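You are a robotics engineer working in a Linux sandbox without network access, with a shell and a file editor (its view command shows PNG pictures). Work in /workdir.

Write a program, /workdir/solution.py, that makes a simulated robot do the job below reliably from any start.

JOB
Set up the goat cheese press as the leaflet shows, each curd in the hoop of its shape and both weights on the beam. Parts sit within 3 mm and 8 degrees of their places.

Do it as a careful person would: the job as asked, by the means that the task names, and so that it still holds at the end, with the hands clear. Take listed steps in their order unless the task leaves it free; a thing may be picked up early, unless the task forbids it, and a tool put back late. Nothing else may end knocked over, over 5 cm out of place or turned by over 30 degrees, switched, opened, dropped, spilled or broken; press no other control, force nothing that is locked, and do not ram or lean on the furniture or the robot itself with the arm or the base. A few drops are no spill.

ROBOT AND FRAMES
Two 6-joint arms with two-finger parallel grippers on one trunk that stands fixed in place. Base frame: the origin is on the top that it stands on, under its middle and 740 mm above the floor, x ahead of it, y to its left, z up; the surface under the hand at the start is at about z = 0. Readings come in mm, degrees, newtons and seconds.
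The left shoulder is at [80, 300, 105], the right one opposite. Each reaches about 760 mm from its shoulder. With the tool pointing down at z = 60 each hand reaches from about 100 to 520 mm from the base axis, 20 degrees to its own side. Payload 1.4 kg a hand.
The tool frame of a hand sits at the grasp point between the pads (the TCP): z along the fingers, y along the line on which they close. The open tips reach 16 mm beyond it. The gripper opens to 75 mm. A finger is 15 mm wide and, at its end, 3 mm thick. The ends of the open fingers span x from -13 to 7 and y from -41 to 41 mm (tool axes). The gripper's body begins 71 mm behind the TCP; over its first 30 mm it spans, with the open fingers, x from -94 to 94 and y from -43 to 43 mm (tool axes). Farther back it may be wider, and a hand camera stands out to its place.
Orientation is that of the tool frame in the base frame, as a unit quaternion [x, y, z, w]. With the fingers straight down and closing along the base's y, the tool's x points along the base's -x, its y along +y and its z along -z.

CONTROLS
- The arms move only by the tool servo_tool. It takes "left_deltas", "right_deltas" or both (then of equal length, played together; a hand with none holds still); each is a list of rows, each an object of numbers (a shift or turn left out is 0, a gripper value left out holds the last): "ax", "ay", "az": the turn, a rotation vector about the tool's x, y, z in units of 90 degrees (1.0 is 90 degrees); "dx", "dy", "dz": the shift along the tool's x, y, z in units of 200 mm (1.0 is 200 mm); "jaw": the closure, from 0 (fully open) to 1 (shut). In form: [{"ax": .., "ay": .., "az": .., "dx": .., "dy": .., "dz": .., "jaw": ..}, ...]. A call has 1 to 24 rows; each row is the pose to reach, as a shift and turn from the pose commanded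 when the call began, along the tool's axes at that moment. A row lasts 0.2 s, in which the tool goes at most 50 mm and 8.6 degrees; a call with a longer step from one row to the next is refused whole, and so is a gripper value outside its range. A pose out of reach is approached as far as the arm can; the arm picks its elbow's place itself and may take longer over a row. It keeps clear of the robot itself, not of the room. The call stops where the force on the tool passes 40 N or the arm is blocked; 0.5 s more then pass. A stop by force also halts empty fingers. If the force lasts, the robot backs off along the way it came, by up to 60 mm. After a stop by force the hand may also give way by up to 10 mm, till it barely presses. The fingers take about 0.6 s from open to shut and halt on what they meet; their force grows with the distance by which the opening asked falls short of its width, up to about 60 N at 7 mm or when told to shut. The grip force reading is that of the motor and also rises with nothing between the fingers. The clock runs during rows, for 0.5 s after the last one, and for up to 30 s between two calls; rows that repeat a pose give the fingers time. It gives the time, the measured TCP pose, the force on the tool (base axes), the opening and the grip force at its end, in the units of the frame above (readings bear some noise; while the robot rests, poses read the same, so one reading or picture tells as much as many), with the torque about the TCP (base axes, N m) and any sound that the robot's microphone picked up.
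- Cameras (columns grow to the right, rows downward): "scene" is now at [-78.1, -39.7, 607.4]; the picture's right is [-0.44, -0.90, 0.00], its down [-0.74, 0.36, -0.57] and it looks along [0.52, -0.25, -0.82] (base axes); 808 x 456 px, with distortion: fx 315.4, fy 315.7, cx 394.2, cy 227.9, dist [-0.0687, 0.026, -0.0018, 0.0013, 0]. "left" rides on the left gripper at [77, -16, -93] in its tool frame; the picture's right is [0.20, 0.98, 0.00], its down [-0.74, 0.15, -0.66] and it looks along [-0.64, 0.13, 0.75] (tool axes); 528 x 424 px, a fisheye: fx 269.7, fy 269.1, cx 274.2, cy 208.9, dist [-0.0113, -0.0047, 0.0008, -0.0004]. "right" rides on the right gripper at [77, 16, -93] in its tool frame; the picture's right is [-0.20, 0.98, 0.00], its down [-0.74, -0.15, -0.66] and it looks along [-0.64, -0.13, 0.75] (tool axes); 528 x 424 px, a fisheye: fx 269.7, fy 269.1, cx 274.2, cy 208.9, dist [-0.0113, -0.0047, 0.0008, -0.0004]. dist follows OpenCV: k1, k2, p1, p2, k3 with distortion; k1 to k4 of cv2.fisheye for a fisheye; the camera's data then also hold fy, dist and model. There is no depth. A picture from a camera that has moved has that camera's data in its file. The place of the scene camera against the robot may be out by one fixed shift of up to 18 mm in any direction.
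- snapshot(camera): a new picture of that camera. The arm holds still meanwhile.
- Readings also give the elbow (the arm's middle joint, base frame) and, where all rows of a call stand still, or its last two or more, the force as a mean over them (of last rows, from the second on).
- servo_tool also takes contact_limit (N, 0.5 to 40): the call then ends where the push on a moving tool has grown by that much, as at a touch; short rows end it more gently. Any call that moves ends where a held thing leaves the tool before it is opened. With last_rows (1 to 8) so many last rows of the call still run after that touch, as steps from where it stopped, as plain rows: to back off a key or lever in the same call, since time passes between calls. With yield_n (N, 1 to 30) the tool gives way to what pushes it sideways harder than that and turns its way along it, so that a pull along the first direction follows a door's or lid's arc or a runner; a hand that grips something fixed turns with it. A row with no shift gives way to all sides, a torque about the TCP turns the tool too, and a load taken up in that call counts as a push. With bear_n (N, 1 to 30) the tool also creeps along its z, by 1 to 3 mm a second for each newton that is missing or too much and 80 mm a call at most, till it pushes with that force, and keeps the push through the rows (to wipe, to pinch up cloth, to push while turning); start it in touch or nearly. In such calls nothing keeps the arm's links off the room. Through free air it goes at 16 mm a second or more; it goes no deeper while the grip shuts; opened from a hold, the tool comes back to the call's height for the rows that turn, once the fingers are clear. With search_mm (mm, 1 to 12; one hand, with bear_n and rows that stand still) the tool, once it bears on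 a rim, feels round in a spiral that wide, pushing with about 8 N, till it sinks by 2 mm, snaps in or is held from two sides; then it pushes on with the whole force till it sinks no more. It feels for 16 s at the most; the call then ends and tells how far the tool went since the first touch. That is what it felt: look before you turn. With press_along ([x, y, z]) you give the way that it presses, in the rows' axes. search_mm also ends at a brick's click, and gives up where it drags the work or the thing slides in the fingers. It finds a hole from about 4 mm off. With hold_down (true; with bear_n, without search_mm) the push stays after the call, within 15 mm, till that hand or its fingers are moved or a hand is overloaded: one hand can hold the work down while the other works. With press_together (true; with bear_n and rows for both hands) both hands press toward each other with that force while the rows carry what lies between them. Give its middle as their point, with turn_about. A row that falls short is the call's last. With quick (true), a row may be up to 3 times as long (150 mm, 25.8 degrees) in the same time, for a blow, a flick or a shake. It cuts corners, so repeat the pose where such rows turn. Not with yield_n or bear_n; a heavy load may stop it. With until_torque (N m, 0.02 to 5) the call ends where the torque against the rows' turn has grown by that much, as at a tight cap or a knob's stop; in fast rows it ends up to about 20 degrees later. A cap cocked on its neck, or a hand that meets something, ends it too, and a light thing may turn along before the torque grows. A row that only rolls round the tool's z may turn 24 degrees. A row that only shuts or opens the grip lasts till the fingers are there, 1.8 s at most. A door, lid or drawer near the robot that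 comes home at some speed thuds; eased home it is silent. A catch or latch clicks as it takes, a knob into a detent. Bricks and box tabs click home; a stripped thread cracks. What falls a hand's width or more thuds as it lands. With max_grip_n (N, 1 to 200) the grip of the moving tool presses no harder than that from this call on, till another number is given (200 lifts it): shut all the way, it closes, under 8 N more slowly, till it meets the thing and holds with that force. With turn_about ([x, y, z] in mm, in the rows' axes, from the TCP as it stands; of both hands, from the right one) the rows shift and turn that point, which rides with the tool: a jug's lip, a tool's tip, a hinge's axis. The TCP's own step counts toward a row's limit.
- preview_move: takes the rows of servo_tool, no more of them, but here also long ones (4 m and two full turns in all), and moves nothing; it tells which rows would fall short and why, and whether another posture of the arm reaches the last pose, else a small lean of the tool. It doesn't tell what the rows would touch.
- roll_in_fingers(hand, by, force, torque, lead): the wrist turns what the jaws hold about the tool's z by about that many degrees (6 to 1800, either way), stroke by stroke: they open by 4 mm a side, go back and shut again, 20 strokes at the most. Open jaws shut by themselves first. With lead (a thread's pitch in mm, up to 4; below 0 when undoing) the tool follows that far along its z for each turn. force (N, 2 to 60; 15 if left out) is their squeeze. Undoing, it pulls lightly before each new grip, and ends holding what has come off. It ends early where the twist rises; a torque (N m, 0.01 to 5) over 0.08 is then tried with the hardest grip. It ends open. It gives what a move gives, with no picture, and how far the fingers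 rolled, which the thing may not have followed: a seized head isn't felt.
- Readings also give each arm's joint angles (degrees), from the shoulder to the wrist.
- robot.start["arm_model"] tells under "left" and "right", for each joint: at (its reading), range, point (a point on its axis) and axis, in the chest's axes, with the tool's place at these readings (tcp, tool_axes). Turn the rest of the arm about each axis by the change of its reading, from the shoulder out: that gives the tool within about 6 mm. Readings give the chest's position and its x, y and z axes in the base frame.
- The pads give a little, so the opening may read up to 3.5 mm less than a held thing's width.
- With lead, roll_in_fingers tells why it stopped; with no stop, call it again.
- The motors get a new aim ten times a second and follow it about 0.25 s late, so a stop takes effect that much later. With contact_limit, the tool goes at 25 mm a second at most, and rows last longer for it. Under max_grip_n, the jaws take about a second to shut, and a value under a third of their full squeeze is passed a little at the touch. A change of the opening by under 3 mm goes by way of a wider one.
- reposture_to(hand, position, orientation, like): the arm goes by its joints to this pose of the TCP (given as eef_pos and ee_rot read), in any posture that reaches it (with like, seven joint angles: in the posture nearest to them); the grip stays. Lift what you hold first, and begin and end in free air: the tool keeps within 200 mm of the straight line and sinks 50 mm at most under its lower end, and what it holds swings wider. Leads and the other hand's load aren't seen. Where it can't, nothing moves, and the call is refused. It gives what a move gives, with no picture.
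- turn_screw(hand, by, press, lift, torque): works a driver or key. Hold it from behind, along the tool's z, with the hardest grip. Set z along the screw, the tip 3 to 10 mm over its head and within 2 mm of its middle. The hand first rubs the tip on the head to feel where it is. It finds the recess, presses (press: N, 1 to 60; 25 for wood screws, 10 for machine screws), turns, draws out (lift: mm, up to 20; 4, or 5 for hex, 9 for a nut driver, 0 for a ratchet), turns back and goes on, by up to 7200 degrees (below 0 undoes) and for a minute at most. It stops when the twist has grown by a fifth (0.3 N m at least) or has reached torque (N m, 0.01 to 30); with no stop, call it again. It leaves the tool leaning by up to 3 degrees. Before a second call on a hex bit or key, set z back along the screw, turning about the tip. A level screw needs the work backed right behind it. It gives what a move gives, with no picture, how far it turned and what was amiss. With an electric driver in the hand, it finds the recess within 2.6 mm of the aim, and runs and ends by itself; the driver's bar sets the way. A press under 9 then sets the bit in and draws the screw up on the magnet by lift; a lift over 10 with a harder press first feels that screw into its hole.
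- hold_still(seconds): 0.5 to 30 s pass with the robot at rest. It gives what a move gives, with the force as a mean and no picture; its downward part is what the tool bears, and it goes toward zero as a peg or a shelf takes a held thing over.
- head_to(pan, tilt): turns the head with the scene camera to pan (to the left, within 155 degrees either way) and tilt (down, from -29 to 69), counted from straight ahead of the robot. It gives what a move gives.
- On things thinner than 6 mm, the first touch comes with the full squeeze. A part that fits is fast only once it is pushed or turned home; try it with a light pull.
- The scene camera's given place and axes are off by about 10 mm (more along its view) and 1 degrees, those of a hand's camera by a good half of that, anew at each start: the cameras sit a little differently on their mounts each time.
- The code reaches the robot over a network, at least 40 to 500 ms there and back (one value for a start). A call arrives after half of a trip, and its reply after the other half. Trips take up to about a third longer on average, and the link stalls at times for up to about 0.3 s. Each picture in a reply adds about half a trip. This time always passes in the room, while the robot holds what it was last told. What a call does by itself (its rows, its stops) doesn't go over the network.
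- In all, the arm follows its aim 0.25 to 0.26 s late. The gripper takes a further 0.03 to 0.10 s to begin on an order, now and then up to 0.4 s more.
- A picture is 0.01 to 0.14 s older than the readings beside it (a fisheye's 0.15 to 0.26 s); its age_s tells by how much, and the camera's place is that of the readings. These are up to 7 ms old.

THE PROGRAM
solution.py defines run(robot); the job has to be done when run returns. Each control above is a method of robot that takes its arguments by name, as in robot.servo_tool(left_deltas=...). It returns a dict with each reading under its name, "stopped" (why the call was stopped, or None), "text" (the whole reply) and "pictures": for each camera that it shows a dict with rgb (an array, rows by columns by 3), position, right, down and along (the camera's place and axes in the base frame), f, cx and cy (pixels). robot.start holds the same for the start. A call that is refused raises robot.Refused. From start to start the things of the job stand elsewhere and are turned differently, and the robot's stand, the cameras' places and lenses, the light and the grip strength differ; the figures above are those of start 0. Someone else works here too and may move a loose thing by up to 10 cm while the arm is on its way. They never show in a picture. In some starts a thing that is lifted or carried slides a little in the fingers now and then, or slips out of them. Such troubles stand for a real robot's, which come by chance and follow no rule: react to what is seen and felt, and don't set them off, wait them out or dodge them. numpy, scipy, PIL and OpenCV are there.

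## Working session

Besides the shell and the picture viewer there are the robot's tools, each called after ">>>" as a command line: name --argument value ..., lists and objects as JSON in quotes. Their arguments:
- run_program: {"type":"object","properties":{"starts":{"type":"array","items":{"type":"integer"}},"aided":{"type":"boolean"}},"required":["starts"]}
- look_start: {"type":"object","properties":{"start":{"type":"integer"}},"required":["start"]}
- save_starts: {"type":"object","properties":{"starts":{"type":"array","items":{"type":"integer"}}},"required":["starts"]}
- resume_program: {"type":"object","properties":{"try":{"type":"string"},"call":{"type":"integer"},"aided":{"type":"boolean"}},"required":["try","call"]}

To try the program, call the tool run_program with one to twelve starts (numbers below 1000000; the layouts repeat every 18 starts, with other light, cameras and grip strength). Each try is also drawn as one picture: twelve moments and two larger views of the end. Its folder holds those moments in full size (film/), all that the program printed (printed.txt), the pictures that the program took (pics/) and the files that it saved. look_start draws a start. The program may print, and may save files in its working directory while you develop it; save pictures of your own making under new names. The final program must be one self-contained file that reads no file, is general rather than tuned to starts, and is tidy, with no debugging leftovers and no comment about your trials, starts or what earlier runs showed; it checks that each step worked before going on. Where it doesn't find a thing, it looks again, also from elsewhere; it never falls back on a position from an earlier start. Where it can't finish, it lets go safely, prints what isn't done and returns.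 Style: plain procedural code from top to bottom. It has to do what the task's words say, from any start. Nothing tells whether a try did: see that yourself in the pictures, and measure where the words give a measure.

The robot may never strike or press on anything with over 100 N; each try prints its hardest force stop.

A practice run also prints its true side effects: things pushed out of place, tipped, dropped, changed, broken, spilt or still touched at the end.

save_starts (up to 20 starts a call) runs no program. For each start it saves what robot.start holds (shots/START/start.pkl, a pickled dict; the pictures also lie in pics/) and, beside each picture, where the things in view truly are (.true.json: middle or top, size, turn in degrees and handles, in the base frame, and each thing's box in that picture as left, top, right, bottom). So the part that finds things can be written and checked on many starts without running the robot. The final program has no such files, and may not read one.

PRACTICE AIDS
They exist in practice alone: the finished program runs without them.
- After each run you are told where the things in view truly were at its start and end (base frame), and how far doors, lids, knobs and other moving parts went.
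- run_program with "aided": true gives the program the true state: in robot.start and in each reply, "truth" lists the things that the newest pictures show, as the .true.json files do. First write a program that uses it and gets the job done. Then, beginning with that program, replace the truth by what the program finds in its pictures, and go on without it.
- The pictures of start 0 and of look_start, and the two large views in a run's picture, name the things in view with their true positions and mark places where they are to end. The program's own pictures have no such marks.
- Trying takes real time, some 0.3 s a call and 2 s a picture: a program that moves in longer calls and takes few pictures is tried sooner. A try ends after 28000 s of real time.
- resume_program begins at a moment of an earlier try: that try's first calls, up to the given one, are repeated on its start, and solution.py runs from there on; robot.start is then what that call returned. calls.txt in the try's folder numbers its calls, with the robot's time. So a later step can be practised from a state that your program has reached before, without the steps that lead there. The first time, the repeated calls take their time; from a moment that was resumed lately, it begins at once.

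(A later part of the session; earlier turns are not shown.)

```bash
cd /workdir; ls; ls dev runs; wc -l dev/p*.py; cat solution.py
```

```text
dev
pics
runs
shots
solution.py
start0
v
dev:
__pycache__
ba.py
ba0.pkl
ba1.pkl
ba2.py
col.py
d1.py
d2.py
d3.py
dbg.py
err.py
fing.py
kin.py
lib0.py
p1_geom.py
p2_see.py
p3_plan.py
p4_job.py
show.py
t_plan.py
t_see.py
tri.py
vis0.py
vis1.py

runs:
002_start1
003_start0
004_start0
005_start1
005_start2
005_start3
006_start0
006_start1
  415 dev/p1_geom.py
  421 dev/p2_see.py
  242 dev/p3_plan.py
  441 dev/p4_job.py
 1519 total
import os; os.environ['OMP_NUM_THREADS']='1'; os.environ['OPENBLAS_NUM_THREADS']='1'
import sys; sys.path.insert(0,'/workdir/dev')
import dbg
def run(robot):
    dbg.J.STEPS[:]=dbg.J.STEPS[:4]
    dbg.guarded(dbg.J.run,robot)
```

```bash
cd /workdir; cat dev/p1_geom.py
```

```text
"""Sets up the goat cheese press with the right arm.

The hand's readings are off by millimetres and degrees, so every picture of the hand camera is
matched against edge models of the parts. One Kalman filter holds the arm's calibration, the
poses of the parts and the pose of the part in the fingers. Lengths are in mm, angles in radians.
"""
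import cv2
import numpy as np
from scipy.spatial import ConvexHull
from scipy.spatial.transform import Rotation

DEG = np.pi / 180
UP = np.array([0.0, 0.0, 1.0])
TOOL_DOWN = np.diag([-1.0, 1.0, -1.0])


# ---------------------------------------------------------------- poses

def turn(vector):
    return Rotation.from_rotvec(vector).as_matrix()


def turn_of(matrix):
    return Rotation.from_matrix(matrix).as_rotvec()


def pose(rotation, position):
    rotation, position = np.asarray(rotation, float), np.asarray(position, float)
    out = np.zeros(np.broadcast_shapes(rotation.shape[:-2], position.shape[:-1]) + (4, 4))
    out[..., :3, :3], out[..., :3, 3], out[..., 3, 3] = rotation, position, 1
    return out


def upright(x, y, z, yaw=0.0):
    return pose(turn(UP * yaw), [x, y, z])


def inverse(T):
    back = np.swapaxes(T[..., :3, :3], -1, -2)
    return pose(back, -(back @ T[..., :3, 3:])[..., 0])


def carry(T, points):
    return points @ np.swapaxes(T[..., :3, :3], -1, -2) + T[..., None, :3, 3]


def nudge(step):
    """The pose of a six-vector (shift, turn)."""
    return pose(turn(step[..., 3:]), step[..., :3])


def step_of(T):
    return np.concatenate([T[..., :3, 3], turn_of(T[..., :3, :3])], -1)


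def raised(T, height):
    return pose(T[:3, :3], T[:3, 3] + UP * height)


def yaw_of(T):
    return np.arctan2(T[1, 0] - T[0, 1], T[0, 0] + T[1, 1])


def tilt_of(T):
    return np.arccos(np.clip(T[2, 2], -1, 1))


def wrap(angle, period=2 * np.pi):
    return (angle + period / 2) % period - period / 2


def unit(vectors):
    return vectors / (np.linalg.norm(vectors, axis=-1, keepdims=True) + 1e-12)


def spread(shift, angle):
    """Six standard deviations from three in mm and three in degrees."""
    return np.concatenate([np.broadcast_to(shift, 3), np.broadcast_to(angle, 3) * DEG])


# ---------------------------------------------------------------- models of the parts

# Outlines are (half length, half width, corner radius); a radius of None is an ellipse.
SHAPES = {'round': (28.55, 28.55, None), 'oval': (35.1, 22.6, None), 'square': (26.15, 26.15, 10.5)}
SYMMETRY = {'round': 0.0, 'oval': np.pi, 'square': np.pi / 2}
RING_PLACES = {'round': -78.0, 'oval': 1.1, 'square': 78.0}
SLAB_TOP, ROD_TOP, ROD_PLACE, PEG_PLACE = 22.0, 152.0, 140.0, 45.0
TRAY_FLOOR, BOARD_TOP = 4.0, 8.0

# Colours of top faces, as multiples of the table's colour.
WHITE, STEEL, CREAM = (2.3, 2.2, 2.1), (1.45, 1.4, 1.35), (2.3, 2.05, 1.6)
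BLUE, WOOD, BROWN, BLACK = (0.75, 1.1, 1.75), (2.0, 1.45, 0.9), (1.2, 0.78, 0.58), (0.5, 0.48, 0.49)


def circle(radius):
    return (radius, radius, None)


def outline(shape, offset, counts):
    """Points and outward normals round a shape that has grown by offset."""
    a, b, r = shape
    if r is None:
        t = (np.arange(counts[0]) + 0.5) * 2 * np.pi / counts[0]
        a, b = a + offset, b + offset
        return np.c_[a * np.cos(t), b * np.sin(t)], unit(np.c_[b * np.cos(t), a * np.sin(t)])
    r = max(r + offset, 0) if r else 0
    half = np.array([a, b]) + offset
    points, normals = [], []
    for side, corner in enumerate([(1, 1), (-1, 1), (-1, -1), (1, -1)]):
        out = np.array([np.cos(side * np.pi / 2), np.sin(side * np.pi / 2)])
        n = counts[1 - side % 2]
        along = ((np.arange(n) + 0.5) / n * 2 - 1) * (half[1 - side % 2] - r)
        points.append(out * half[side % 2] + np.outer(along, [-out[1], out[0]]))
        normals.append(np.tile(out, (n, 1)))
        if r:
            t = (side + (np.arange(counts[2]) + 0.5) / counts[2]) * np.pi / 2
            arc = np.c_[np.cos(t), np.sin(t)]
            points.append((half - r) * corner + r * arc)
            normals.append(arc)
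    return np.vstack(points), np.vstack(normals)


def new_model(symmetry, mass, colour):
    return dict(rings=[], walls=[], solids=[], skin=[], symmetry=symmetry, mass=mass, colour=colour)


def add_edges(model, shape, counts, profile, centre=(0, 0), colour=None, skip=()):
    """Adds the edges of a profile of (offset, height) swept round a shape.

    The profile runs up the outside and then inward; its two ends only give directions."""
    colour = colour or model['colour']
    profile = np.array(profile, float)
    faces = unit(np.diff(profile, axis=0))[:, ::-1] * [1, -1]
    for i in range(1, len(profile) - 1):
        offset, z = profile[i]
        if faces[i, 0] > 0.99 and profile[i + 1, 1] - z > 5 and shape[2] != 0:
            points, normals = outline(shape, offset, (72,) if shape[2] is None else (1, 1, 16))
            count = int(np.clip((profile[i + 1, 1] - z) // 5, 2, 14))
            heights = np.linspace(z, profile[i + 1, 1], count + 2)[1:-1]
            model['walls'].append((points + centre, normals, heights, colour))
        if i not in skip:
            points, normals = outline(shape, offset, counts)
            one = np.ones((len(points), 1))
            model['rings'].append(np.hstack([
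                points + centre, z * one, normals[:, ::-1] * [-1, 1], 0 * one,
                normals * faces[i - 1, 0], faces[i - 1, 1] * one,
                normals * faces[i, 0], faces[i, 1] * one, one * colour]))


def add_solid(model, shape, offset, foot, top, centre=(0, 0), hole=None, colour=None):
    """Adds a prism, a little inside the true surface, that hides things and is in the hand's way."""
    def planes(grown):
        points, normals = outline(shape, grown, (24,) if shape[2] is None else (1, 1, 3))
        return np.c_[normals, 0 * normals[:, 0], -((points + centre) * normals).sum(1)]
    model['solids'].append(dict(
        planes=np.vstack([planes(offset - 0.5), [0, 0, -1, foot + 0.3], [0, 0, 1, 0.3 - top]]),
        hole=None if hole is None else planes(hole + 0.5), colour=colour or model['colour']))
    counts = (16,) if shape[2] is None else (int(shape[0] // 5) + 1, int(shape[1] // 5) + 1, 1)
    points = outline(shape, offset, counts)[0] + centre
    model['skin'] += [np.c_[points, np.full(len(points), z)] for z in (foot, top)]


def finish(model, top_face, shade):
    """top_face is (shape, offset, height): the face by which the part is first found."""
    model['rings'], model['skin'] = np.vstack(model['rings']), np.vstack(model['skin'])
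    model['height'] = model['skin'][:, 2].max()
    model['radius'] = np.hypot(*model['skin'][:, :2].T).max() + 2
    model['top_face'], model['shade'] = top_face, shade
    return model


def leaflet_model():
    """A sheet that leans back along its own y, with its foot on the x axis."""
    m, up_sheet = new_model(2 * np.pi, 0.1, WHITE), np.array([0, 150.0, 260.0])
    face = unit(np.cross([1, 0, 0], up_sheet))
    corners = np.array([(x, 0, 4.5) for x in (-210, 210, 210, -210)]) + np.outer([0, 0, 1, 1], up_sheet)
    planes = [np.r_[face, -face @ corners[0] + 0.5], np.r_[-face, face @ corners[0] - 60]]
    for a, b in zip(corners, np.roll(corners, -1, 0)):
        out = unit(np.cross(b - a, face))
        points = np.linspace(a, b, 32)[1:-1]
        m['rings'].append(np.hstack([points, np.tile(np.r_[unit(b - a), -face, face, WHITE], (30, 1))]))
        m['skin'].append(points)
        planes.append(np.r_[out, -out @ a + 0.5])
    m['solids'].append(dict(planes=np.array(planes), hole=None, colour=WHITE))
    return finish(m, ((210, 20, 0), 0, 0), 'white')


def build_models():
    models = {'leaflet': leaflet_model()}

    m, slab = new_model(np.pi, 2.2, WHITE), (157.8, 59.8, 0)
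    add_edges(m, slab, (44, 18), [(-9, 1.5), (0, 1.5), (0, 21.8), (-9, 21.8)])
    add_solid(m, slab, 0, 1.5, 21.8)
    for at in [(ROD_PLACE, 0), (-ROD_PLACE, 0)]:
        add_edges(m, circle(5), (10,), [(3, 25), (0, 25), (0, 148), (-1.9, ROD_TOP), (-5, ROD_TOP)],
                  at, STEEL, skip=(1, 2))
        add_edges(m, circle(8.7), (12,), [(-3, 22), (0, 22), (0, 25), (-3, 25)], at, STEEL, skip=(2,))
        add_solid(m, circle(5), 0, 22, ROD_TOP - 1, at, colour=STEEL)
    for at in [(90, 54.4), (-90, 54.4), (90, -54.4), (-90, -54.4), (124.7, 25), (-124.7, -25)]:
        add_edges(m, circle(2.9), (8,), [(-1, 22), (0, 22), (0, 28), (-1, 28)], at, STEEL, skip=(1, 2))
    models['base'] = finish(m, (slab, 0, 22), 'white')

    m, rim = new_model(np.pi, 0.2, WHITE), (121.0, 50.3, 13.2)
    add_edges(m, rim, (32, 12, 3), [(-9, 1.5), (0, 1.5), (0, 15), (-4, 15), (-4, 4.4), (-9, 4.4)])
    add_solid(m, rim, 0, 1.5, 15, hole=-4)
    add_solid(m, rim, 0, 1.5, TRAY_FLOOR)
    models['tray'] = finish(m, (rim, 0, 15), 'white')

    m, bar = new_model(np.pi, 0.17, WOOD), (158.0, 24.0, 0)
    add_edges(m, bar, (50, 8), [(-9, 1.2), (0, 1.2), (0, 16), (-9, 16)])
    add_solid(m, bar, 0, 1.2, 16)
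    for side in (1, -1):
        add_edges(m, circle(5.6), (14,), [(3, 16), (0, 16), (0, 0)], (side * ROD_PLACE, 0))
        add_edges(m, circle(4.2), (10,), [(3, 16), (0, 16), (0, 37), (-2, 37)], (side * PEG_PLACE, 0), STEEL,
                  skip=(2,))
        add_solid(m, circle(4.2), 0, 16, 40, (side * PEG_PLACE, 0), colour=STEEL)
    models['beam'] = finish(m, (bar, 0, 16), 'wood')

    m, plank = new_model(np.pi, 0.1, BROWN), (124.4, 42.0, 0)
    add_edges(m, plank, (30, 12), [(-9, 1.5), (0, 1.5), (0, BOARD_TOP), (-9, BOARD_TOP)])
    add_solid(m, plank, 0, 1.5, BOARD_TOP)
    models['board'] = finish(m, (plank, 0, BOARD_TOP), 'brown')

    m = new_model(0.0, 0.5, BLACK)
    add_edges(m, circle(27.35), (40,), [(-9, 1.3), (0, 1.3), (0, 29.8), (-9, 29.8)])
    add_edges(m, circle(7.2), (14,), [(3, 29.8), (0, 29.8), (0, 0)])
    add_solid(m, circle(27.35), 0, 1.3, 29.8)
    models['first weight'] = models['second weight'] = finish(m, (circle(27.35), 0, 25), 'black')

    for name, shape in SHAPES.items():
        counts = (40,) if shape[2] is None else (7, 7, 3)
        m = new_model(SYMMETRY[name], 0.04, BLUE)
        add_edges(m, shape, counts, [(-9, 1.4), (0, 1.4), (0, 7.2), (-4, 7.2), (-4, 13.6), (-5.2, 15), (-15, 15)])
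        add_solid(m, shape, 0, 1.4, 7.2)
        add_solid(m, shape, -4, 7, 13.6)
        models[name + ' plate'] = finish(m, (shape, 0, 9), 'blue')

        m = new_model(SYMMETRY[name], 0.03, WHITE)
        add_edges(m, shape, counts, [(-9, 0.7), (0, 0.7), (0, 50), (-2.4, 50), (-2.4, 0.7), (0, 0.7)], skip=(4,))
        add_solid(m, shape, 0, 0.7, 50, hole=-2.4)
        models[name + ' hoop'] = finish(m, (shape, -1.2, 50), 'rim')

        m = new_model(SYMMETRY[name], 0.06, CREAM)
        add_edges(m, shape, counts, [(-15, 3.3), (-4.3, 3.3), (-4.3, 26.9), (-6.8, 30), (-15, 30)])
        add_solid(m, shape, -4.3, 3.3, 26.9)
        add_solid(m, shape, -6.8, 0, 30)
        models[name + ' curd'] = finish(m, (shape, -4.3, 28), 'cream')

        m = new_model(SYMMETRY[name], 0.03, WOOD)
        add_edges(m, shape, counts, [(-15, 3), (-3.9, 3), (-3.9, 12.3), (-15, 12.3)])
        add_edges(m, circle(10.9), (20,), [(5, 12.3), (0, 12.3), (0, 40), (-5, 40)])
        add_solid(m, shape, -3.9, 3, 12.3)
        add_solid(m, circle(10.9), 0, 12, 40)
        models[name + ' follower'] = finish(m, (shape, -3.9, 12), 'wood')
    return models


MODELS = build_models()
NAMES = list(MODELS)

# The finger on the tool's +y side, with y counted from its pad: two convex pieces.
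FINGER_PIECES = [
    np.array([(7, 0, 16.5), (7, 3, 16), (-5, 0, 16), (-5, 3, 15), (7, 7.5, -11), (7, 0, -11),
              (-30, 0, -11), (-30, 4, -11)], float),
    np.array([(7, 7.5, -11), (7, 0, -11), (-30, 0, -11), (-30, 4, -11), (7, 25.5, -52), (7, 26, -66),
              (7, 0, -66), (-62, 0, -48), (-62, 20, -60), (-62, 0, -66)], float)]
FINGER_PLANES = [ConvexHull(piece).equations for piece in FINGER_PIECES]
# Stretches of its outline that the hand camera sees, as (from, to, number of points).
FINGER_EDGES = [((6.9, 3.8, 10.4), (7.1, 6.8, -7.3), 8), ((7.1, 9.2, -15.5), (7.1, 22.2, -46.5), 14),
                ((6.9, 1.7, 16.4), (6.9, 1.7, 16.4), 1), ((4.0, 0.3, 16.4), (-2.5, -0.1, 15.4), 3),
                ((-6.5, -0.1, 13.1), (-32.6, 1.2, -15.4), 16)]


def gripper_model(opening):
    """The fingers and their rail as solids, a little too large, for hiding edges."""
    solids = []
    for side in (1, -1):
        for planes in FINGER_PLANES:
            planes = planes * [1, side, 1, 1]
            planes[:, 3] -= planes[:, 1] * side * opening / 2 + 1.2
            solids.append(dict(planes=planes, hole=None, colour=BLACK))
    rail = [(1, 0, 0, -12), (-1, 0, 0, -94), (0, 1, 0, -70), (0, -1, 0, -70), (0, 0, 1, 60), (0, 0, -1, -200)]
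    solids.append(dict(planes=np.array(rail, float), hole=None, colour=BLACK))
    return dict(solids=solids, radius=400, height=0)


def gripper_balls(opening):
    """Balls (x, y, z, radius) in the tool frame that stand for the hand when ways are planned."""
    finger = [(5, 1.5, 14.5, 1.8), (-3, 1.5, 14, 1.8), (5, 2, 7, 2.3), (-10, 2, 6, 2.3), (4, 3, -1, 3),
              (-17, 2, -2, 3), (3, 4, -10, 4), (-11, 3, -10, 4), (-25, 3, -11, 4), (1, 7, -21, 6),
              (-15, 5, -21, 6), (-33, 4, -22, 6), (0, 11, -32, 7), (-14, 9, -32, 7), (-28, 7, -32, 7),
              (-42, 6, -33, 7), (0, 15, -42, 7), (-14, 13, -43, 8), (-30, 10, -44, 9), (-49, 9, -44, 9),
              (0, 18.5, -52, 7), (0, 19, -62, 7), (-14, 17, -58, 9), (-30, 16, -60, 10), (-50, 15, -60, 11),
              (-5, 17, -74, 10), (-25, 17, -76, 10), (-50, 17, -76, 10), (-75, 17, -76, 11)]
    finger = np.array(finger, float) + [0, opening / 2, 0, 0]
    body = [(x, y, -86, 16) for x in (-80, -57, -33, -9) for y in (-32, -11, 11, 32)]
    motor = [(-44.5, 0, z, 33) for z in (-110, -135, -160)] + [(-95, 0, -166, 32)]
    camera = [(82, 17, -98, 19), (60, 13, -106, 11), (40, 10, -113, 10), (20, 7, -120, 10), (0, 4, -127, 10)]
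    return np.vstack([finger, finger * [1, -1, 1, 1], body, motor, camera])


# ---------------------------------------------------------------- the arm

CAL_SIZE = 22
# Joint offsets, sag of joints 2 to 5 per N m, the shift and turn of the foot and those of the hand.
CAL_MEAN = np.r_[np.zeros(6), np.array([0.05, 0.45, 0.45, 1.0]) * DEG, np.zeros(12)]
CAL_SPREAD = np.r_[np.array([2, 1, 1, 3, 2.5, 3, 0.15, 0.15, 0.3, 1]) * DEG,
                   spread(15, 0.6), spread(0.7, 0.4)]


def read_arm(start):
    """The sizes and ranges of the right arm."""
    given = start['arm_model']['right']
    points = np.array(given['point']) + start['chest position']
    at, axes = np.radians(given['at']), np.array(given['tool_axes'])
    out = np.array([np.cos(at[0]), np.sin(at[0]), 0])
    fore = points[4] - points[3]
    tcp = np.array(given['tcp']) + start['chest position']
    tool = np.array([(tcp - points[6]) @ axes[0], 0, (tcp - points[5]) @ axes[2]])
    return dict(foot=points[0] * [1, 1, 0], shoulder=((points[1] - points[0]) @ out, points[1, 2]),
                upper=np.linalg.norm(points[3] - points[1]), fore=np.linalg.norm(fore),
                crook=np.arctan2(fore @ out, fore[2]) - at[1] - at[3], tool=tool,
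                link=np.linalg.norm(tcp - tool @ axes - points[4]),
                ranges=np.radians(given['range'])[[0, 1, 3, 4, 5, 6]])


def forward(arm, q):
    """Tool poses of joint angles, with the places of shoulder, elbow, wrist joint and wrist."""
    q1, q2, q3, q4, q5, q6 = np.moveaxis(q, -1, 0)
    out = np.stack([np.cos(q1), np.sin(q1), 0 * q1], -1)
    across = np.cross(UP, out)

    def pointing(pitch):
        return out * np.sin(pitch)[..., None] + UP * np.cos(pitch)[..., None]
    shoulder = arm['foot'] + out * arm['shoulder'][0] + UP * arm['shoulder'][1]
    elbow = shoulder + arm['upper'] * pointing(q2)
    joint = elbow + arm['fore'] * pointing(q2 + q3 + arm['crook'])
    link = pointing(q2 + q3 + q4)
    wrist = joint + arm['link'] * link
    z = link * np.sin(q5)[..., None] + across * np.cos(q5)[..., None]
    x0 = np.cross(across, link)
    x = x0 * np.cos(q6)[..., None] + np.cross(z, x0) * np.sin(q6)[..., None]
    axes = np.stack([x, np.cross(z, x), z], -1)
    return pose(axes, wrist + axes @ arm['tool']), np.stack([shoulder, elbow, joint, wrist], -2)


def joints_for(arm, T):
    """Joint angles of tool poses, and how far they keep from their ends (below 0: out of reach)."""
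    x, z = T[..., :3, 0], T[..., :3, 2]
    wrist = T[..., :3, 3] - T[..., :3, :3] @ arm['tool'] - arm['foot']
    q1 = np.arctan2(wrist[..., 1], wrist[..., 0])
    out = np.stack([np.cos(q1), np.sin(q1), 0 * q1], -1)
    across = np.cross(UP, out)
    q5 = np.arccos(np.clip((z * across).sum(-1), -1, 1))
    pitch = np.arctan2((z * out).sum(-1), z[..., 2]) % (2 * np.pi)
    x0 = out * np.cos(pitch)[..., None] - UP * np.sin(pitch)[..., None]
    q6 = np.arctan2((x * np.cross(z, x0)).sum(-1), (x * x0).sum(-1))
    r = (wrist * out).sum(-1) - arm['link'] * np.sin(pitch) - arm['shoulder'][0]
    h = wrist[..., 2] - arm['link'] * np.cos(pitch) - arm['shoulder'][1]
    a, b = arm['upper'], arm['fore']
    bend = np.arccos(np.clip((r * r + h * h - a * a - b * b) / (2 * a * b), -1, 1))
    q2 = np.arctan2(r, h) - np.arctan2(b * np.sin(bend), a + b * np.cos(bend))
    q3 = bend - arm['crook']
    q = np.stack([q1, q2, q3, pitch - q2 - q3, q5, q6], -1)
    room = np.minimum(q - arm['ranges'][:, 0], arm['ranges'][:, 1] - q).min(-1)
    return q, np.minimum(room, (bend - 12 * DEG) / 2)


def joint_errors(W, q, cal):
    """What the joints truly stand at, less their readings: fixed offsets and sag under weight."""
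    T, places = forward(W['arm'], q)
    shoulder, elbow, joint, wrist = np.moveaxis(places, -2, 0)
    tcp = T[..., :3, 3]
    weights = [((shoulder + elbow) / 2, 1.2), ((elbow + joint) / 2, 1.0), (joint, 0.5),
               ((wrist + tcp) / 2, 0.9), (tcp, W['load'])]
    across = np.stack([-np.sin(q[..., 0]), np.cos(q[..., 0]), 0 * q[..., 0]], -1)
    swing = np.cross(across, unit(wrist - joint))
    errors = cal[..., :6] + 0 * q
    for i, (at, axis, first) in enumerate([(shoulder, across, 0), (elbow, across, 1), (joint, across, 3),
                                           (wrist, swing, 3)]):
        torque = sum((np.cross(c - at, -UP) * axis).sum(-1) * mass for c, mass in weights[first:]) * 9.81e-3
        errors[..., 1 + i] += cal[..., 6 + i] * torque
    return errors


def calibrated(W, reading, cal):
    """The true tool pose that belongs to a read one."""
    q = joints_for(W['arm'], reading)[0]
    return nudge(cal[..., 10:16]) @ forward(W['arm'], q + joint_errors(W, q, cal))[0] @ nudge(cal[..., 16:22])


def calibration_slopes(W, reading, mount):
    """How a frame on the hand moves with each figure of the calibration."""
    steps = np.diag(CAL_SPREAD * 1e-3)
    here = calibrated(W, reading, W['cal']) @ mount
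    return (step_of(inverse(here) @ calibrated(W, reading, W['cal'] + steps) @ mount) / steps.sum(1)[:, None]).T


def joints_to_read(W, T):
    """The joint readings at which the tool truly has the pose T, and their room."""
    cal = W['cal']
    true, room = joints_for(W['arm'], inverse(nudge(cal[10:16])) @ T @ inverse(nudge(cal[16:22]) @ nudge(W['play'])))
    q = true - joint_errors(W, true - cal[:6], cal)
    ranges = W['arm']['ranges']
    bend = np.minimum(q[..., 2], true[..., 2]) + W['arm']['crook']
    return q, np.minimum(np.minimum(q - ranges[:, 0], ranges[:, 1] - q).min(-1), (bend - 12 * DEG) / 2)


def tool_pose(W):
    return calibrated(W, W['reading'], W['cal']) @ nudge(W['play'])


def part_pose(W, name):
    """The pose of a part in the room; that of a held part is kept in the tool frame."""
    return tool_pose(W) @ W['poses'][name] if name == W['held'] else W['poses'][name]
```

```bash
cd /workdir; cat dev/p2_see.py
```

```text
from p1_geom import *


# ---------------------------------------------------------------- pictures and edges

def view_of(picture):
    """A picture made ready for matching."""
    view = {key: picture[key] for key in ('f', 'fy', 'cx', 'cy', 'dist')}
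    view['image'] = cv2.GaussianBlur(picture['rgb'].astype(np.float32), (0, 0), 0.6)
    view['soft'] = cv2.GaussianBlur(np.log(view['image'] + 8), (0, 0), 1.2)
    axes = np.array([picture['right'], picture['down'], picture['along']]).T
    view['given'] = pose(turn(turn_of(axes)), picture['position'])
    return view


def project(view, X):
    """The fisheye's pixels of points in the camera's frame."""
    d, r = view['dist'], np.hypot(X[..., 0], X[..., 1]) + 1e-9
    t = np.arctan2(r, X[..., 2])
    scale = t * np.polyval([d[3], d[2], d[1], d[0], 1], t * t) / r
    return np.stack([view['f'] * X[..., 0] * scale + view['cx'], view['fy'] * X[..., 1] * scale + view['cy']], -1)


def in_picture(view, X):
    uv, size = project(view, X), np.array(view['image'].shape[1::-1])
    return (unit(X)[..., 2] > 0.52) & ((uv > 3) & (uv < size - 4)).all(-1)


def sample(image, uv):
    return cv2.remap(image, uv.astype(np.float32), None, cv2.INTER_LINEAR, borderMode=cv2.BORDER_REPLICATE)


def camera_pose(W):
    return tool_pose(W) @ W['mount']


def shade(upward):
    """How bright a face is, by how far it looks up."""
    return 0.62 + np.where(upward > 0, 0.38, 0.3) * upward


def through(planes, points, ways):
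    """Where lines enter and leave a convex solid, and by which face they leave it."""
    slope = ways @ planes[:, :3].T
    at = -(points @ planes[:, :3].T + planes[:, 3]) / np.where(np.abs(slope) < 1e-9, 1e-9, slope)
    exits = np.where(slope > -1e-9, at, 1e6)
    return np.where(slope > -1e-9, -1e6, at).max(1), exits.min(1), exits.argmin(1)


def bodies(W, but=None):
    """Everything that can hide a thing, as (model, pose)."""
    found = [(MODELS[name], part_pose(W, name)) for name in W['poses'] if name not in W['missing'] and name != but]
    return found + [(gripper_model(W['opening']), tool_pose(W))]


def cast(things, points, eye):
    """Tells which points are hidden from the eye, and the colour of what lies behind each."""
    ways, lengths = unit(eye - points), np.linalg.norm(eye - points, axis=1)
    nearest, colours = np.full(len(points), -1e4), np.ones((len(points), 3))
    for model, T in things:
        middle = T[:3, 3] + T[:3, 2] * model['height'] / 2
        near = np.flatnonzero(np.linalg.norm(np.cross(middle - points, ways), axis=1)
                              < np.hypot(model['radius'], model['height'] / 2))
        local, way = carry(inverse(T), points[near]), ways[near] @ T[:3, :3]
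        for solid in model['solids'] if len(near) else []:
            enter, leave, face = through(solid['planes'], local, way)
            upward = solid['planes'][face, 2]
            if solid['hole'] is not None:
                hole_enter, hole_leave, _ = through(solid['hole'], local, way)
                inside = (hole_leave >= leave) & (hole_enter < leave)
                leave, upward = np.where(inside, hole_enter, leave), np.where(inside, -0.5, upward)
            hit = (np.minimum(leave, lengths[near]) > enter) & (leave > nearest[near])
            nearest[near[hit]] = leave[hit]
            colours[near[hit]] = np.outer(shade(upward[hit]), solid['colour'])
    return nearest > 0.3, colours


def model_edges(model, eye):
    """Edge points that face the eye: places, tangents and the colours on both sides (nan: background)."""
    points, tangents, below, above, colour = np.split(model['rings'], 5, axis=1)
    facing = [(unit(eye - points) * normals).sum(1, keepdims=True) for normals in (below, above)]
    sides = [np.where(f > 0, shade(normals[:, 2:]) * colour, np.nan) for f, normals in zip(facing, (below, above))]
    rows = [np.hstack([points, tangents] + sides)[np.maximum(*facing)[:, 0] > 0.12]]
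    for places, normals, heights, colour in model['walls']:
        f = ((eye[:2] - places) * normals).sum(1)
        g = np.roll(f, -1)
        for i in np.flatnonzero((f > 0) != (g > 0)):
            at = places[i] + (places[(i + 1) % len(f)] - places[i]) * f[i] / (f[i] - g[i])
            rest = np.r_[0, 0, 1 if f[i] > 0 else -1, [np.nan] * 3, shade(0) * np.array(colour)]
            rows.append([np.r_[at, z, rest] for z in heights])
    return np.split(np.vstack(rows), 4, axis=1)


def visible_edges(W, view, name, seen_as):
    """The edges of a part that show when it has the pose seen_as in the camera, and their share of all."""
    camera, model = camera_pose(W), MODELS[name]
    points, tangents, first, second = model_edges(model, inverse(seen_as)[:3, 3])
    T, eye = camera @ seen_as, camera[:3, 3]
    own = cast([(model, T)], carry(T, points), eye)[0]
    keep = ~own & in_picture(view, carry(seen_as, points))
    hidden, behind = cast(bodies(W, name) + [(model, T)], carry(T, points[keep]), eye)
    first, second = (np.where(np.isnan(side[keep]), behind, side[keep]) for side in (first, second))
    contrast = (second - first) / (first + second).mean(1, keepdims=True) * 2
    good = ~hidden & (np.linalg.norm(contrast, axis=1) > 0.2)
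    return dict(points=points[keep][good], tangents=tangents[keep][good], contrast=contrast[good],
                share=(~hidden).sum() / max((~own).sum(), 1))


def edge_slopes(view, edges, seen_as):
    """Pixels and normals of edge points, and how they move along these with a nudge of their part."""
    X = carry(seen_as, edges['points'])
    uv = project(view, X)
    moves = (project(view, X[:, None] + 0.01 * seen_as[:3, :3].T) - uv[:, None]) / 0.01
    along = unit(np.einsum('nij,ni->nj', moves, edges['tangents']))
    normals = along[:, ::-1] * [1, -1]
    slopes = np.einsum('nij,nj->ni', moves, normals)
    return uv, normals, np.hstack([slopes, np.cross(edges['points'], slopes)])


def measure_edges(view, edges, uv, normals, reach):
    """How far along its normal each edge lies in the picture, and how strong it is there."""
    s = np.arange(-reach - 0.75, reach + 0.76, 0.25)
    lines, side = uv[:, None] + normals[:, None] * s[:, None], normals[:, None, ::-1] * [1, -1]
    profile = sum(sample(view['image'], lines + side * k) for k in (-1, 0, 1)) / 3
    rise = ((profile[:, 6:] - profile[:, :-6]) * unit(edges['contrast'])[:, None]).sum(2)
    rise, s = rise / (profile.mean((1, 2)) + 8)[:, None], s[4:-4]
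    before, here, after = rise[:, :-2], rise[:, 1:-1], rise[:, 2:]
    peaks = np.where((here >= after) & (here > before), here, 0)
    best = np.arange(len(uv)), (peaks * np.exp(-(s / reach) ** 2)).argmax(1)
    a, b, c = before[best], here[best], after[best]
    return s[best[1]] + np.clip((a - c) / np.minimum(a - 2 * b + c, -1e-9), -1, 1) / 8, np.maximum(peaks[best], 0)


def coarse_step(view, edges, seen_as, prior):
    """Searches a grid over the directions in which the pose is too uncertain for edges to be followed."""
    few = {key: edges[key][::len(edges['points']) // 90 + 1] for key in ('points', 'tangents', 'contrast')}
    uv, normals, slopes = edge_slopes(view, few, seen_as)
    root = np.linalg.cholesky(prior)
    pixels, directions = np.linalg.eigh(root.T @ slopes.T @ slopes @ root / len(uv))
    pixels = np.sqrt(np.maximum(pixels, 0))
    if pixels.max() < 0.6:
        return np.zeros(6)
    spacing = 1.2
    while np.prod(2 * (3 * pixels // spacing) + 1) > 12000:
        spacing *= 1.1
    ticks = [np.arange(-(3 * p // spacing), 3 * p // spacing + 1) * spacing / max(p, 1e-6) for p in pixels]
    grid = np.stack(np.meshgrid(*ticks), -1).reshape(-1, 6)
    grid = grid[(grid ** 2).sum(1) < 12]
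    steps = grid @ (root @ directions).T
    uv = project(view, carry(seen_as @ nudge(steps), few['points']))
    wide = normals * max(1.3, 0.7 * spacing)
    rise = ((sample(view['soft'], uv + wide) - sample(view['soft'], uv - wide)) * unit(few['contrast'])).sum(2)
    return steps[(np.clip(rise, -0.1, 0.3).mean(1) - 0.002 * (grid ** 2).sum(1)).argmax()]


def follow_edges(view, edges, seen_as, prior, step, reaches):
    """Nudges a pose till its edges lie on those of the picture.

    Gives the nudge, the information in the edges and the share of them that fit."""
    for reach in reaches:
        uv, normals, slopes = edge_slopes(view, edges, seen_as @ nudge(step))
        offsets, strength = measure_edges(view, edges, uv, normals, reach)
        change = np.zeros(6)
        for _ in range(4):
            misfit = offsets - slopes @ change
            weights = np.clip(strength / 0.2, 0, 1) / (1 + (misfit * 3 / reach) ** 2) / 0.7 ** 2
            information = slopes.T @ (slopes * weights[:, None])
            change = np.linalg.solve(np.eye(6) + prior @ information, prior @ slopes.T @ (weights * offsets) - step)
        step = step_of(nudge(step) @ nudge(change))
    expected = np.minimum(np.linalg.norm(edges['contrast'], axis=1), 1)
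    fits = (np.abs(misfit) < 1.1) & (strength > 0.03 + 0.08 * expected)
    return step, information, (fits * expected).sum() / expected.sum()


# ---------------------------------------------------------------- the filter

CAL, PLAY = slice(0, CAL_SIZE), slice(CAL_SIZE, CAL_SIZE + 6)
SLOTS = {name: slice(PLAY.stop + 6 * i, PLAY.stop + 6 * i + 6) for i, name in enumerate(NAMES)}
STATE_SIZE = PLAY.stop + 6 * len(NAMES)
PLAY_SPREAD = spread(0.7, 0.2)
FREE = spread([60, 60, 0.2], [0.1, 0.1, 30])
GOOD_FIT, SURE_FIT = 0.68, 0.76


def adjoint(T):
    """Carries a nudge of the frame T into the frame in which T is given."""
    R = T[:3, :3]
    return np.block([[R, np.cross(T[:3, 3], R.T).T], [0 * R, R]])


def loosened(W, slot, deviations):
    """A copy of the state in which one pose has this uncertainty and no tie to the rest."""
    cov = W['cov'].copy()
    cov[slot, :] = cov[:, slot] = 0
    cov[slot, slot] = np.diag(deviations ** 2)
    return {**W, 'cov': cov}


def is_known(W, name):
    return name in W['poses'] and name not in W['missing']


def with_part(W, name, T, deviations):
    return {**loosened(W, SLOTS[name], deviations), 'poses': {**W['poses'], name: T}, 'missing': W['missing'] - {name}}


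def shaken(W, slot, deviations):
    """A copy of the state in which one pose may have changed by this much."""
    cov = W['cov'].copy()
    cov[slot, slot] += np.diag(deviations ** 2)
    return {**W, 'cov': cov}


def advanced(W, change):
    return {**W, 'cal': W['cal'] + change[CAL], 'play': W['play'] + change[PLAY],
            'poses': {name: T @ nudge(change[SLOTS[name]]) for name, T in W['poses'].items()}}


def pose_in_camera(W, name):
    return inverse(camera_pose(W)) @ part_pose(W, name)


def view_slopes(W, name):
    """How the pose of a part in the camera is nudged by each figure of the state."""
    camera = np.zeros((6, STATE_SIZE))
    if name != W['held']:
        camera[:, CAL] = calibration_slopes(W, W['reading'], W['mount'])
        camera[:, PLAY] = adjoint(inverse(W['mount']))
    slopes = -adjoint(inverse(pose_in_camera(W, name))) @ camera
    slopes[:, SLOTS[name]] = np.eye(6)
    return slopes


def sight_noise(model, seen_as, edges):
    """The error of a pose that blur and the model's own faults leave, however many edges show."""
    middle = edges['points'].mean(0)
    sight = middle - inverse(seen_as)[:3, 3]
    blur = 0.1 + np.linalg.norm(sight) / 1200
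    reach = np.maximum(edges['points'].std(0)[:2] * 1.4, 10)
    noise = np.diag(np.r_[[blur] * 3, blur / reach[::-1], blur / reach.max()] ** 2)
    noise[:3, :3] += np.outer(sight, sight) * (0.6 * blur / reach.max()) ** 2
    about = adjoint(pose(np.eye(3), middle))
    return about @ noise @ about.T


def match_part(W, view, name, window=None):
    """Fits one part to a picture. Gives the new state and how well it fits, or None if too little shows.

    A window (along x, along y, round z) keeps the search near the part's place in the picture."""
    seen_as, model = pose_in_camera(W, name), MODELS[name]
    edges = visible_edges(W, view, name, seen_as)
    if len(edges['points']) < 14:
        return None
    slopes, noise = view_slopes(W, name), sight_noise(model, seen_as, edges)
    prior = near = slopes @ W['cov'] @ slopes.T + noise
    if window is not None:
        sight = edges['points'].mean(0) - inverse(seen_as)[:3, 3]
        across = np.eye(6)[[0, 1, 5]]
        across[:2, 2] = -sight[:2] / sight[2]
        near = np.linalg.inv(np.linalg.inv(prior) + across.T @ np.diag(np.power(window, -2.0)) @ across)
    step = follow_edges(view, edges, seen_as, near, coarse_step(view, edges, seen_as, near), (3, 2.5))[0]
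    edges = visible_edges(W, view, name, seen_as @ nudge(step))
    if len(edges['points']) < 14:
        return None
    step, information, support = follow_edges(view, edges, seen_as, prior, step, (2.5, 2, 2))
    pull, ties = np.linalg.solve(prior, step), W['cov'] @ slopes.T
    goal, new = seen_as @ nudge(step - noise @ pull), advanced(W, ties @ pull)
    for _ in range(2 if np.abs(step[:3]).max() > 2 else 0):
        new = advanced(new, ties @ np.linalg.solve(prior, step_of(inverse(pose_in_camera(new, name)) @ goal)))
    cov = W['cov'] - ties @ np.linalg.solve(np.eye(6) + information @ prior, information) @ ties.T
    new['cov'] = (cov + cov.T) / 2
    return dict(state=new, support=support, surprise=step @ pull, share=edges['share'], count=len(edges['points']),
                seen_as=seen_as @ nudge(step))


def convincing(match):
    return match is not None and match['support'] > GOOD_FIT and match['surprise'] < 22


def fit_mount(W, view):
    """Finds how the camera sits on the hand from the outline of the open fingers."""
    rows = []
    for side in (1, -1):
        for i, (a, b, count) in enumerate(FINGER_EDGES):
            points = (np.linspace(a, b, count) + [0, W['opening'] / 2, 0]) * [1, side, 1]
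            way = unit(np.subtract(b, a)) * [1, side, 1] if count > 1 else np.array([0, -side, 0])
            rows.append(np.c_[points, np.tile(way * side * (1 if i < 2 else -1), (count, 1))])
    points, tangents = np.split(np.vstack(rows), 2, axis=1)
    edges = dict(points=points, tangents=tangents, contrast=np.ones_like(points))
    seen_as, across = inverse(W['given mount']), adjoint(W['given mount'])
    prior = across @ np.diag(spread(5, 0.6) ** 2) @ across.T
    step = coarse_step(view, edges, seen_as, prior)
    step, _, support = follow_edges(view, edges, seen_as, prior, step, (6, 4, 3, 2, 2))
    return inverse(seen_as @ nudge(step)), support


# ---------------------------------------------------------------- finding parts

AREA, CELL = np.array([[-20.0, -880.0], [800.0, 300.0]]), 2.5
CELLS = np.stack(np.meshgrid(*[np.arange(a, b, CELL) for a, b in AREA.T]), -1)


def ground_height(W, places, but=()):
    """The height of the highest known thing over each place of the table."""
    heights = np.zeros(len(places))
    for name in set(W['poses']) - W['missing'] - {W['held'], *but}:
        T = W['poses'][name]
        local = carry(inverse(T), np.c_[places, 0 * heights])
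        for solid in MODELS[name]['solids']:
            if name != 'tray' or solid['hole'] is None:
                enter, leave, _ = through(solid['planes'], local, np.tile(T[2, :3], (len(places), 1)))
                heights = np.where(leave > enter, np.maximum(heights, leave), heights)
    return heights


def table_colour(W, view):
    places = CELLS[::10, ::10].reshape(-1, 2)
    points = np.c_[places, 0 * places[:, 0]][(np.abs(places - [320, -280]) < [240, 440]).all(1)]
    camera = camera_pose(W)
    points = points[in_picture(view, carry(inverse(camera), points))]
    points = points[~cast(bodies(W), points, camera[:3, 3])[0]]
    if len(points) < 20:
        return None
    return np.median(sample(view['image'], project(view, carry(inverse(camera), points))[None])[0], axis=0)


def likeness_map(W, view, colour, height):
    """How much each cell of a level plane at this height looks like a top face of this colour."""
    X = carry(inverse(camera_pose(W)), np.dstack([CELLS, np.full(CELLS.shape[:2], height)]))
    off = np.log((sample(view['image'], project(view, X)) + 2) / (view['table'] * colour + 2))
    bright = off.mean(2)
    tint = ((off - bright[..., None]) ** 2).sum(2)
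    return (np.exp(-tint / 0.05 - (bright / 0.42) ** 2) * in_picture(view, X)).astype(np.float32)


def template(model, yaw):
    """A kernel that answers to the part's top face: positive on it, negative round it."""
    shape, offset, _ = model['top_face']
    half = int((np.hypot(*shape[:2]) + 10) / CELL)

    def filled(grown):
        points = outline(shape, offset + grown, (32,) if shape[2] is None else (9, 9, 4))[0]
        if shape[2] == 0:
            points = np.array([(1, 1), (-1, 1), (-1, -1), (1, -1)]) * (np.array(shape[:2]) + grown)
        fine = (points @ turn(UP * yaw)[:2, :2].T / CELL + half + 0.5) * 3 - 0.5
        image = cv2.fillConvexPoly(np.zeros((6 * half + 3,) * 2, np.float32), np.int32(fine * 16), 1, shift=4)
        return cv2.resize(image, (2 * half + 1,) * 2, interpolation=cv2.INTER_AREA)
    if model['shade'] == 'rim':
        on, off = filled(1.5) - filled(-1.5), filled(7) - filled(3) + filled(-3) - filled(-7)
    else:
        on, off = filled(0) - filled(-14), filled(8) - filled(1)
    return on / on.sum() - off / off.sum()


def candidates(W, view, name, floor):
    """Poses, best first, at which a part may stand on a floor of this height."""
    model = MODELS[name]
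    likeness = likeness_map(W, view, model['colour'], floor + model['top_face'][2])
    period = min(model['symmetry'], np.pi)
    yaws = np.linspace(0, period, max(1, int(period * model['radius'] / 9)), endpoint=False) - period
    best, best_yaw = np.zeros_like(likeness), np.zeros_like(likeness)
    for yaw in yaws:
        score = cv2.filter2D(likeness, -1, template(model, yaw), borderType=cv2.BORDER_CONSTANT)
        best_yaw[score > best] = yaw
        best = np.maximum(best, score)
    peaks = (best > 0.13) & (best == cv2.dilate(best, np.ones((13, 13))))
    places, scores, yaws = CELLS[peaks], best[peaks], best_yaw[peaks]
    free = np.abs(ground_height(W, places, [name]) - floor) < 3
    camera = camera_pose(W)
    tops = np.c_[places, np.full(len(places), floor + model['top_face'][2])]
    free &= ~cast(bodies(W), tops, camera[:3, 3])[0] | (model['radius'] > 100)
    poses = [upright(*places[i], floor, yaws[i]) for i in np.argsort(-scores) if free[i]]
    return [T @ upright(0, -20, 0) for T in poses] if name == 'leaflet' else poses


def standing_where_seen(W, name, seen_as, floor):
    """The upright pose on a floor that lies on the same line of sight as seen_as."""
    camera, half = camera_pose(W), MODELS[name]['top_face'][2]
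    T = camera @ seen_as
    sight = T[:3, 3] + T[:3, 2] * half - camera[:3, 3]
    return upright(*(camera[:3, 3] + sight * (floor + half - camera[2, 3]) / sight[2])[:2], floor, yaw_of(T))


def find_parts(W, view, names, floors=None):
    """Looks all over the picture for parts whose places aren't known. The best matches are taken first."""
    view['table'] = table_colour(W, view)
    found = []
    for name in names if view['table'] is not None else []:
        on_board = name.endswith('curd')
        if on_board and not is_known(W, 'board'):
            continue
        radius = MODELS[name]['radius']
        window = (max(3, radius / 12), 3, np.clip(300 / radius, 1.5, 8) * DEG)
        for floor in floors or ((BOARD_TOP, 0) if on_board else (0,)):
            for T in candidates(W, view, name, floor)[:3]:
                match = match_part(with_part(W, name, T, FREE), view, name, window)
                if convincing(match) and match['support'] > SURE_FIT and match['share'] > 0.55:
                    found.append((match['support'], name, match['seen_as'], floor))
    for _, name, seen_as, floor in sorted(found, key=lambda entry: -entry[0]):
        T = standing_where_seen(W, name, seen_as, floor)
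        if not is_known(W, name) and ground_height(W, T[None, :2, 3])[0] < floor + 3:
            match = match_part(with_part(W, name, T, FREE), view, name, (1, 1, DEG))
            W = match['state'] if convincing(match) else W
    return W


def follow_parts(W, view):
    """Updates the state from all known parts in a picture. Gives it with each part's match."""
    counts = {name: len(visible_edges(W, view, name, pose_in_camera(W, name))['points'])
              for name in W['poses'] if is_known(W, name)}
    waiting, matches = sorted((name for name in counts if counts[name] > 20), key=counts.get, reverse=True), {}
    for _ in range(2):
        before = len(waiting)
        for name in list(waiting):
            matches[name] = match_part(W, view, name)
            if convincing(matches[name]):
                W = matches[name]['state']
                waiting.remove(name)
        if len(waiting) == before:
            break
    return W, matches
```

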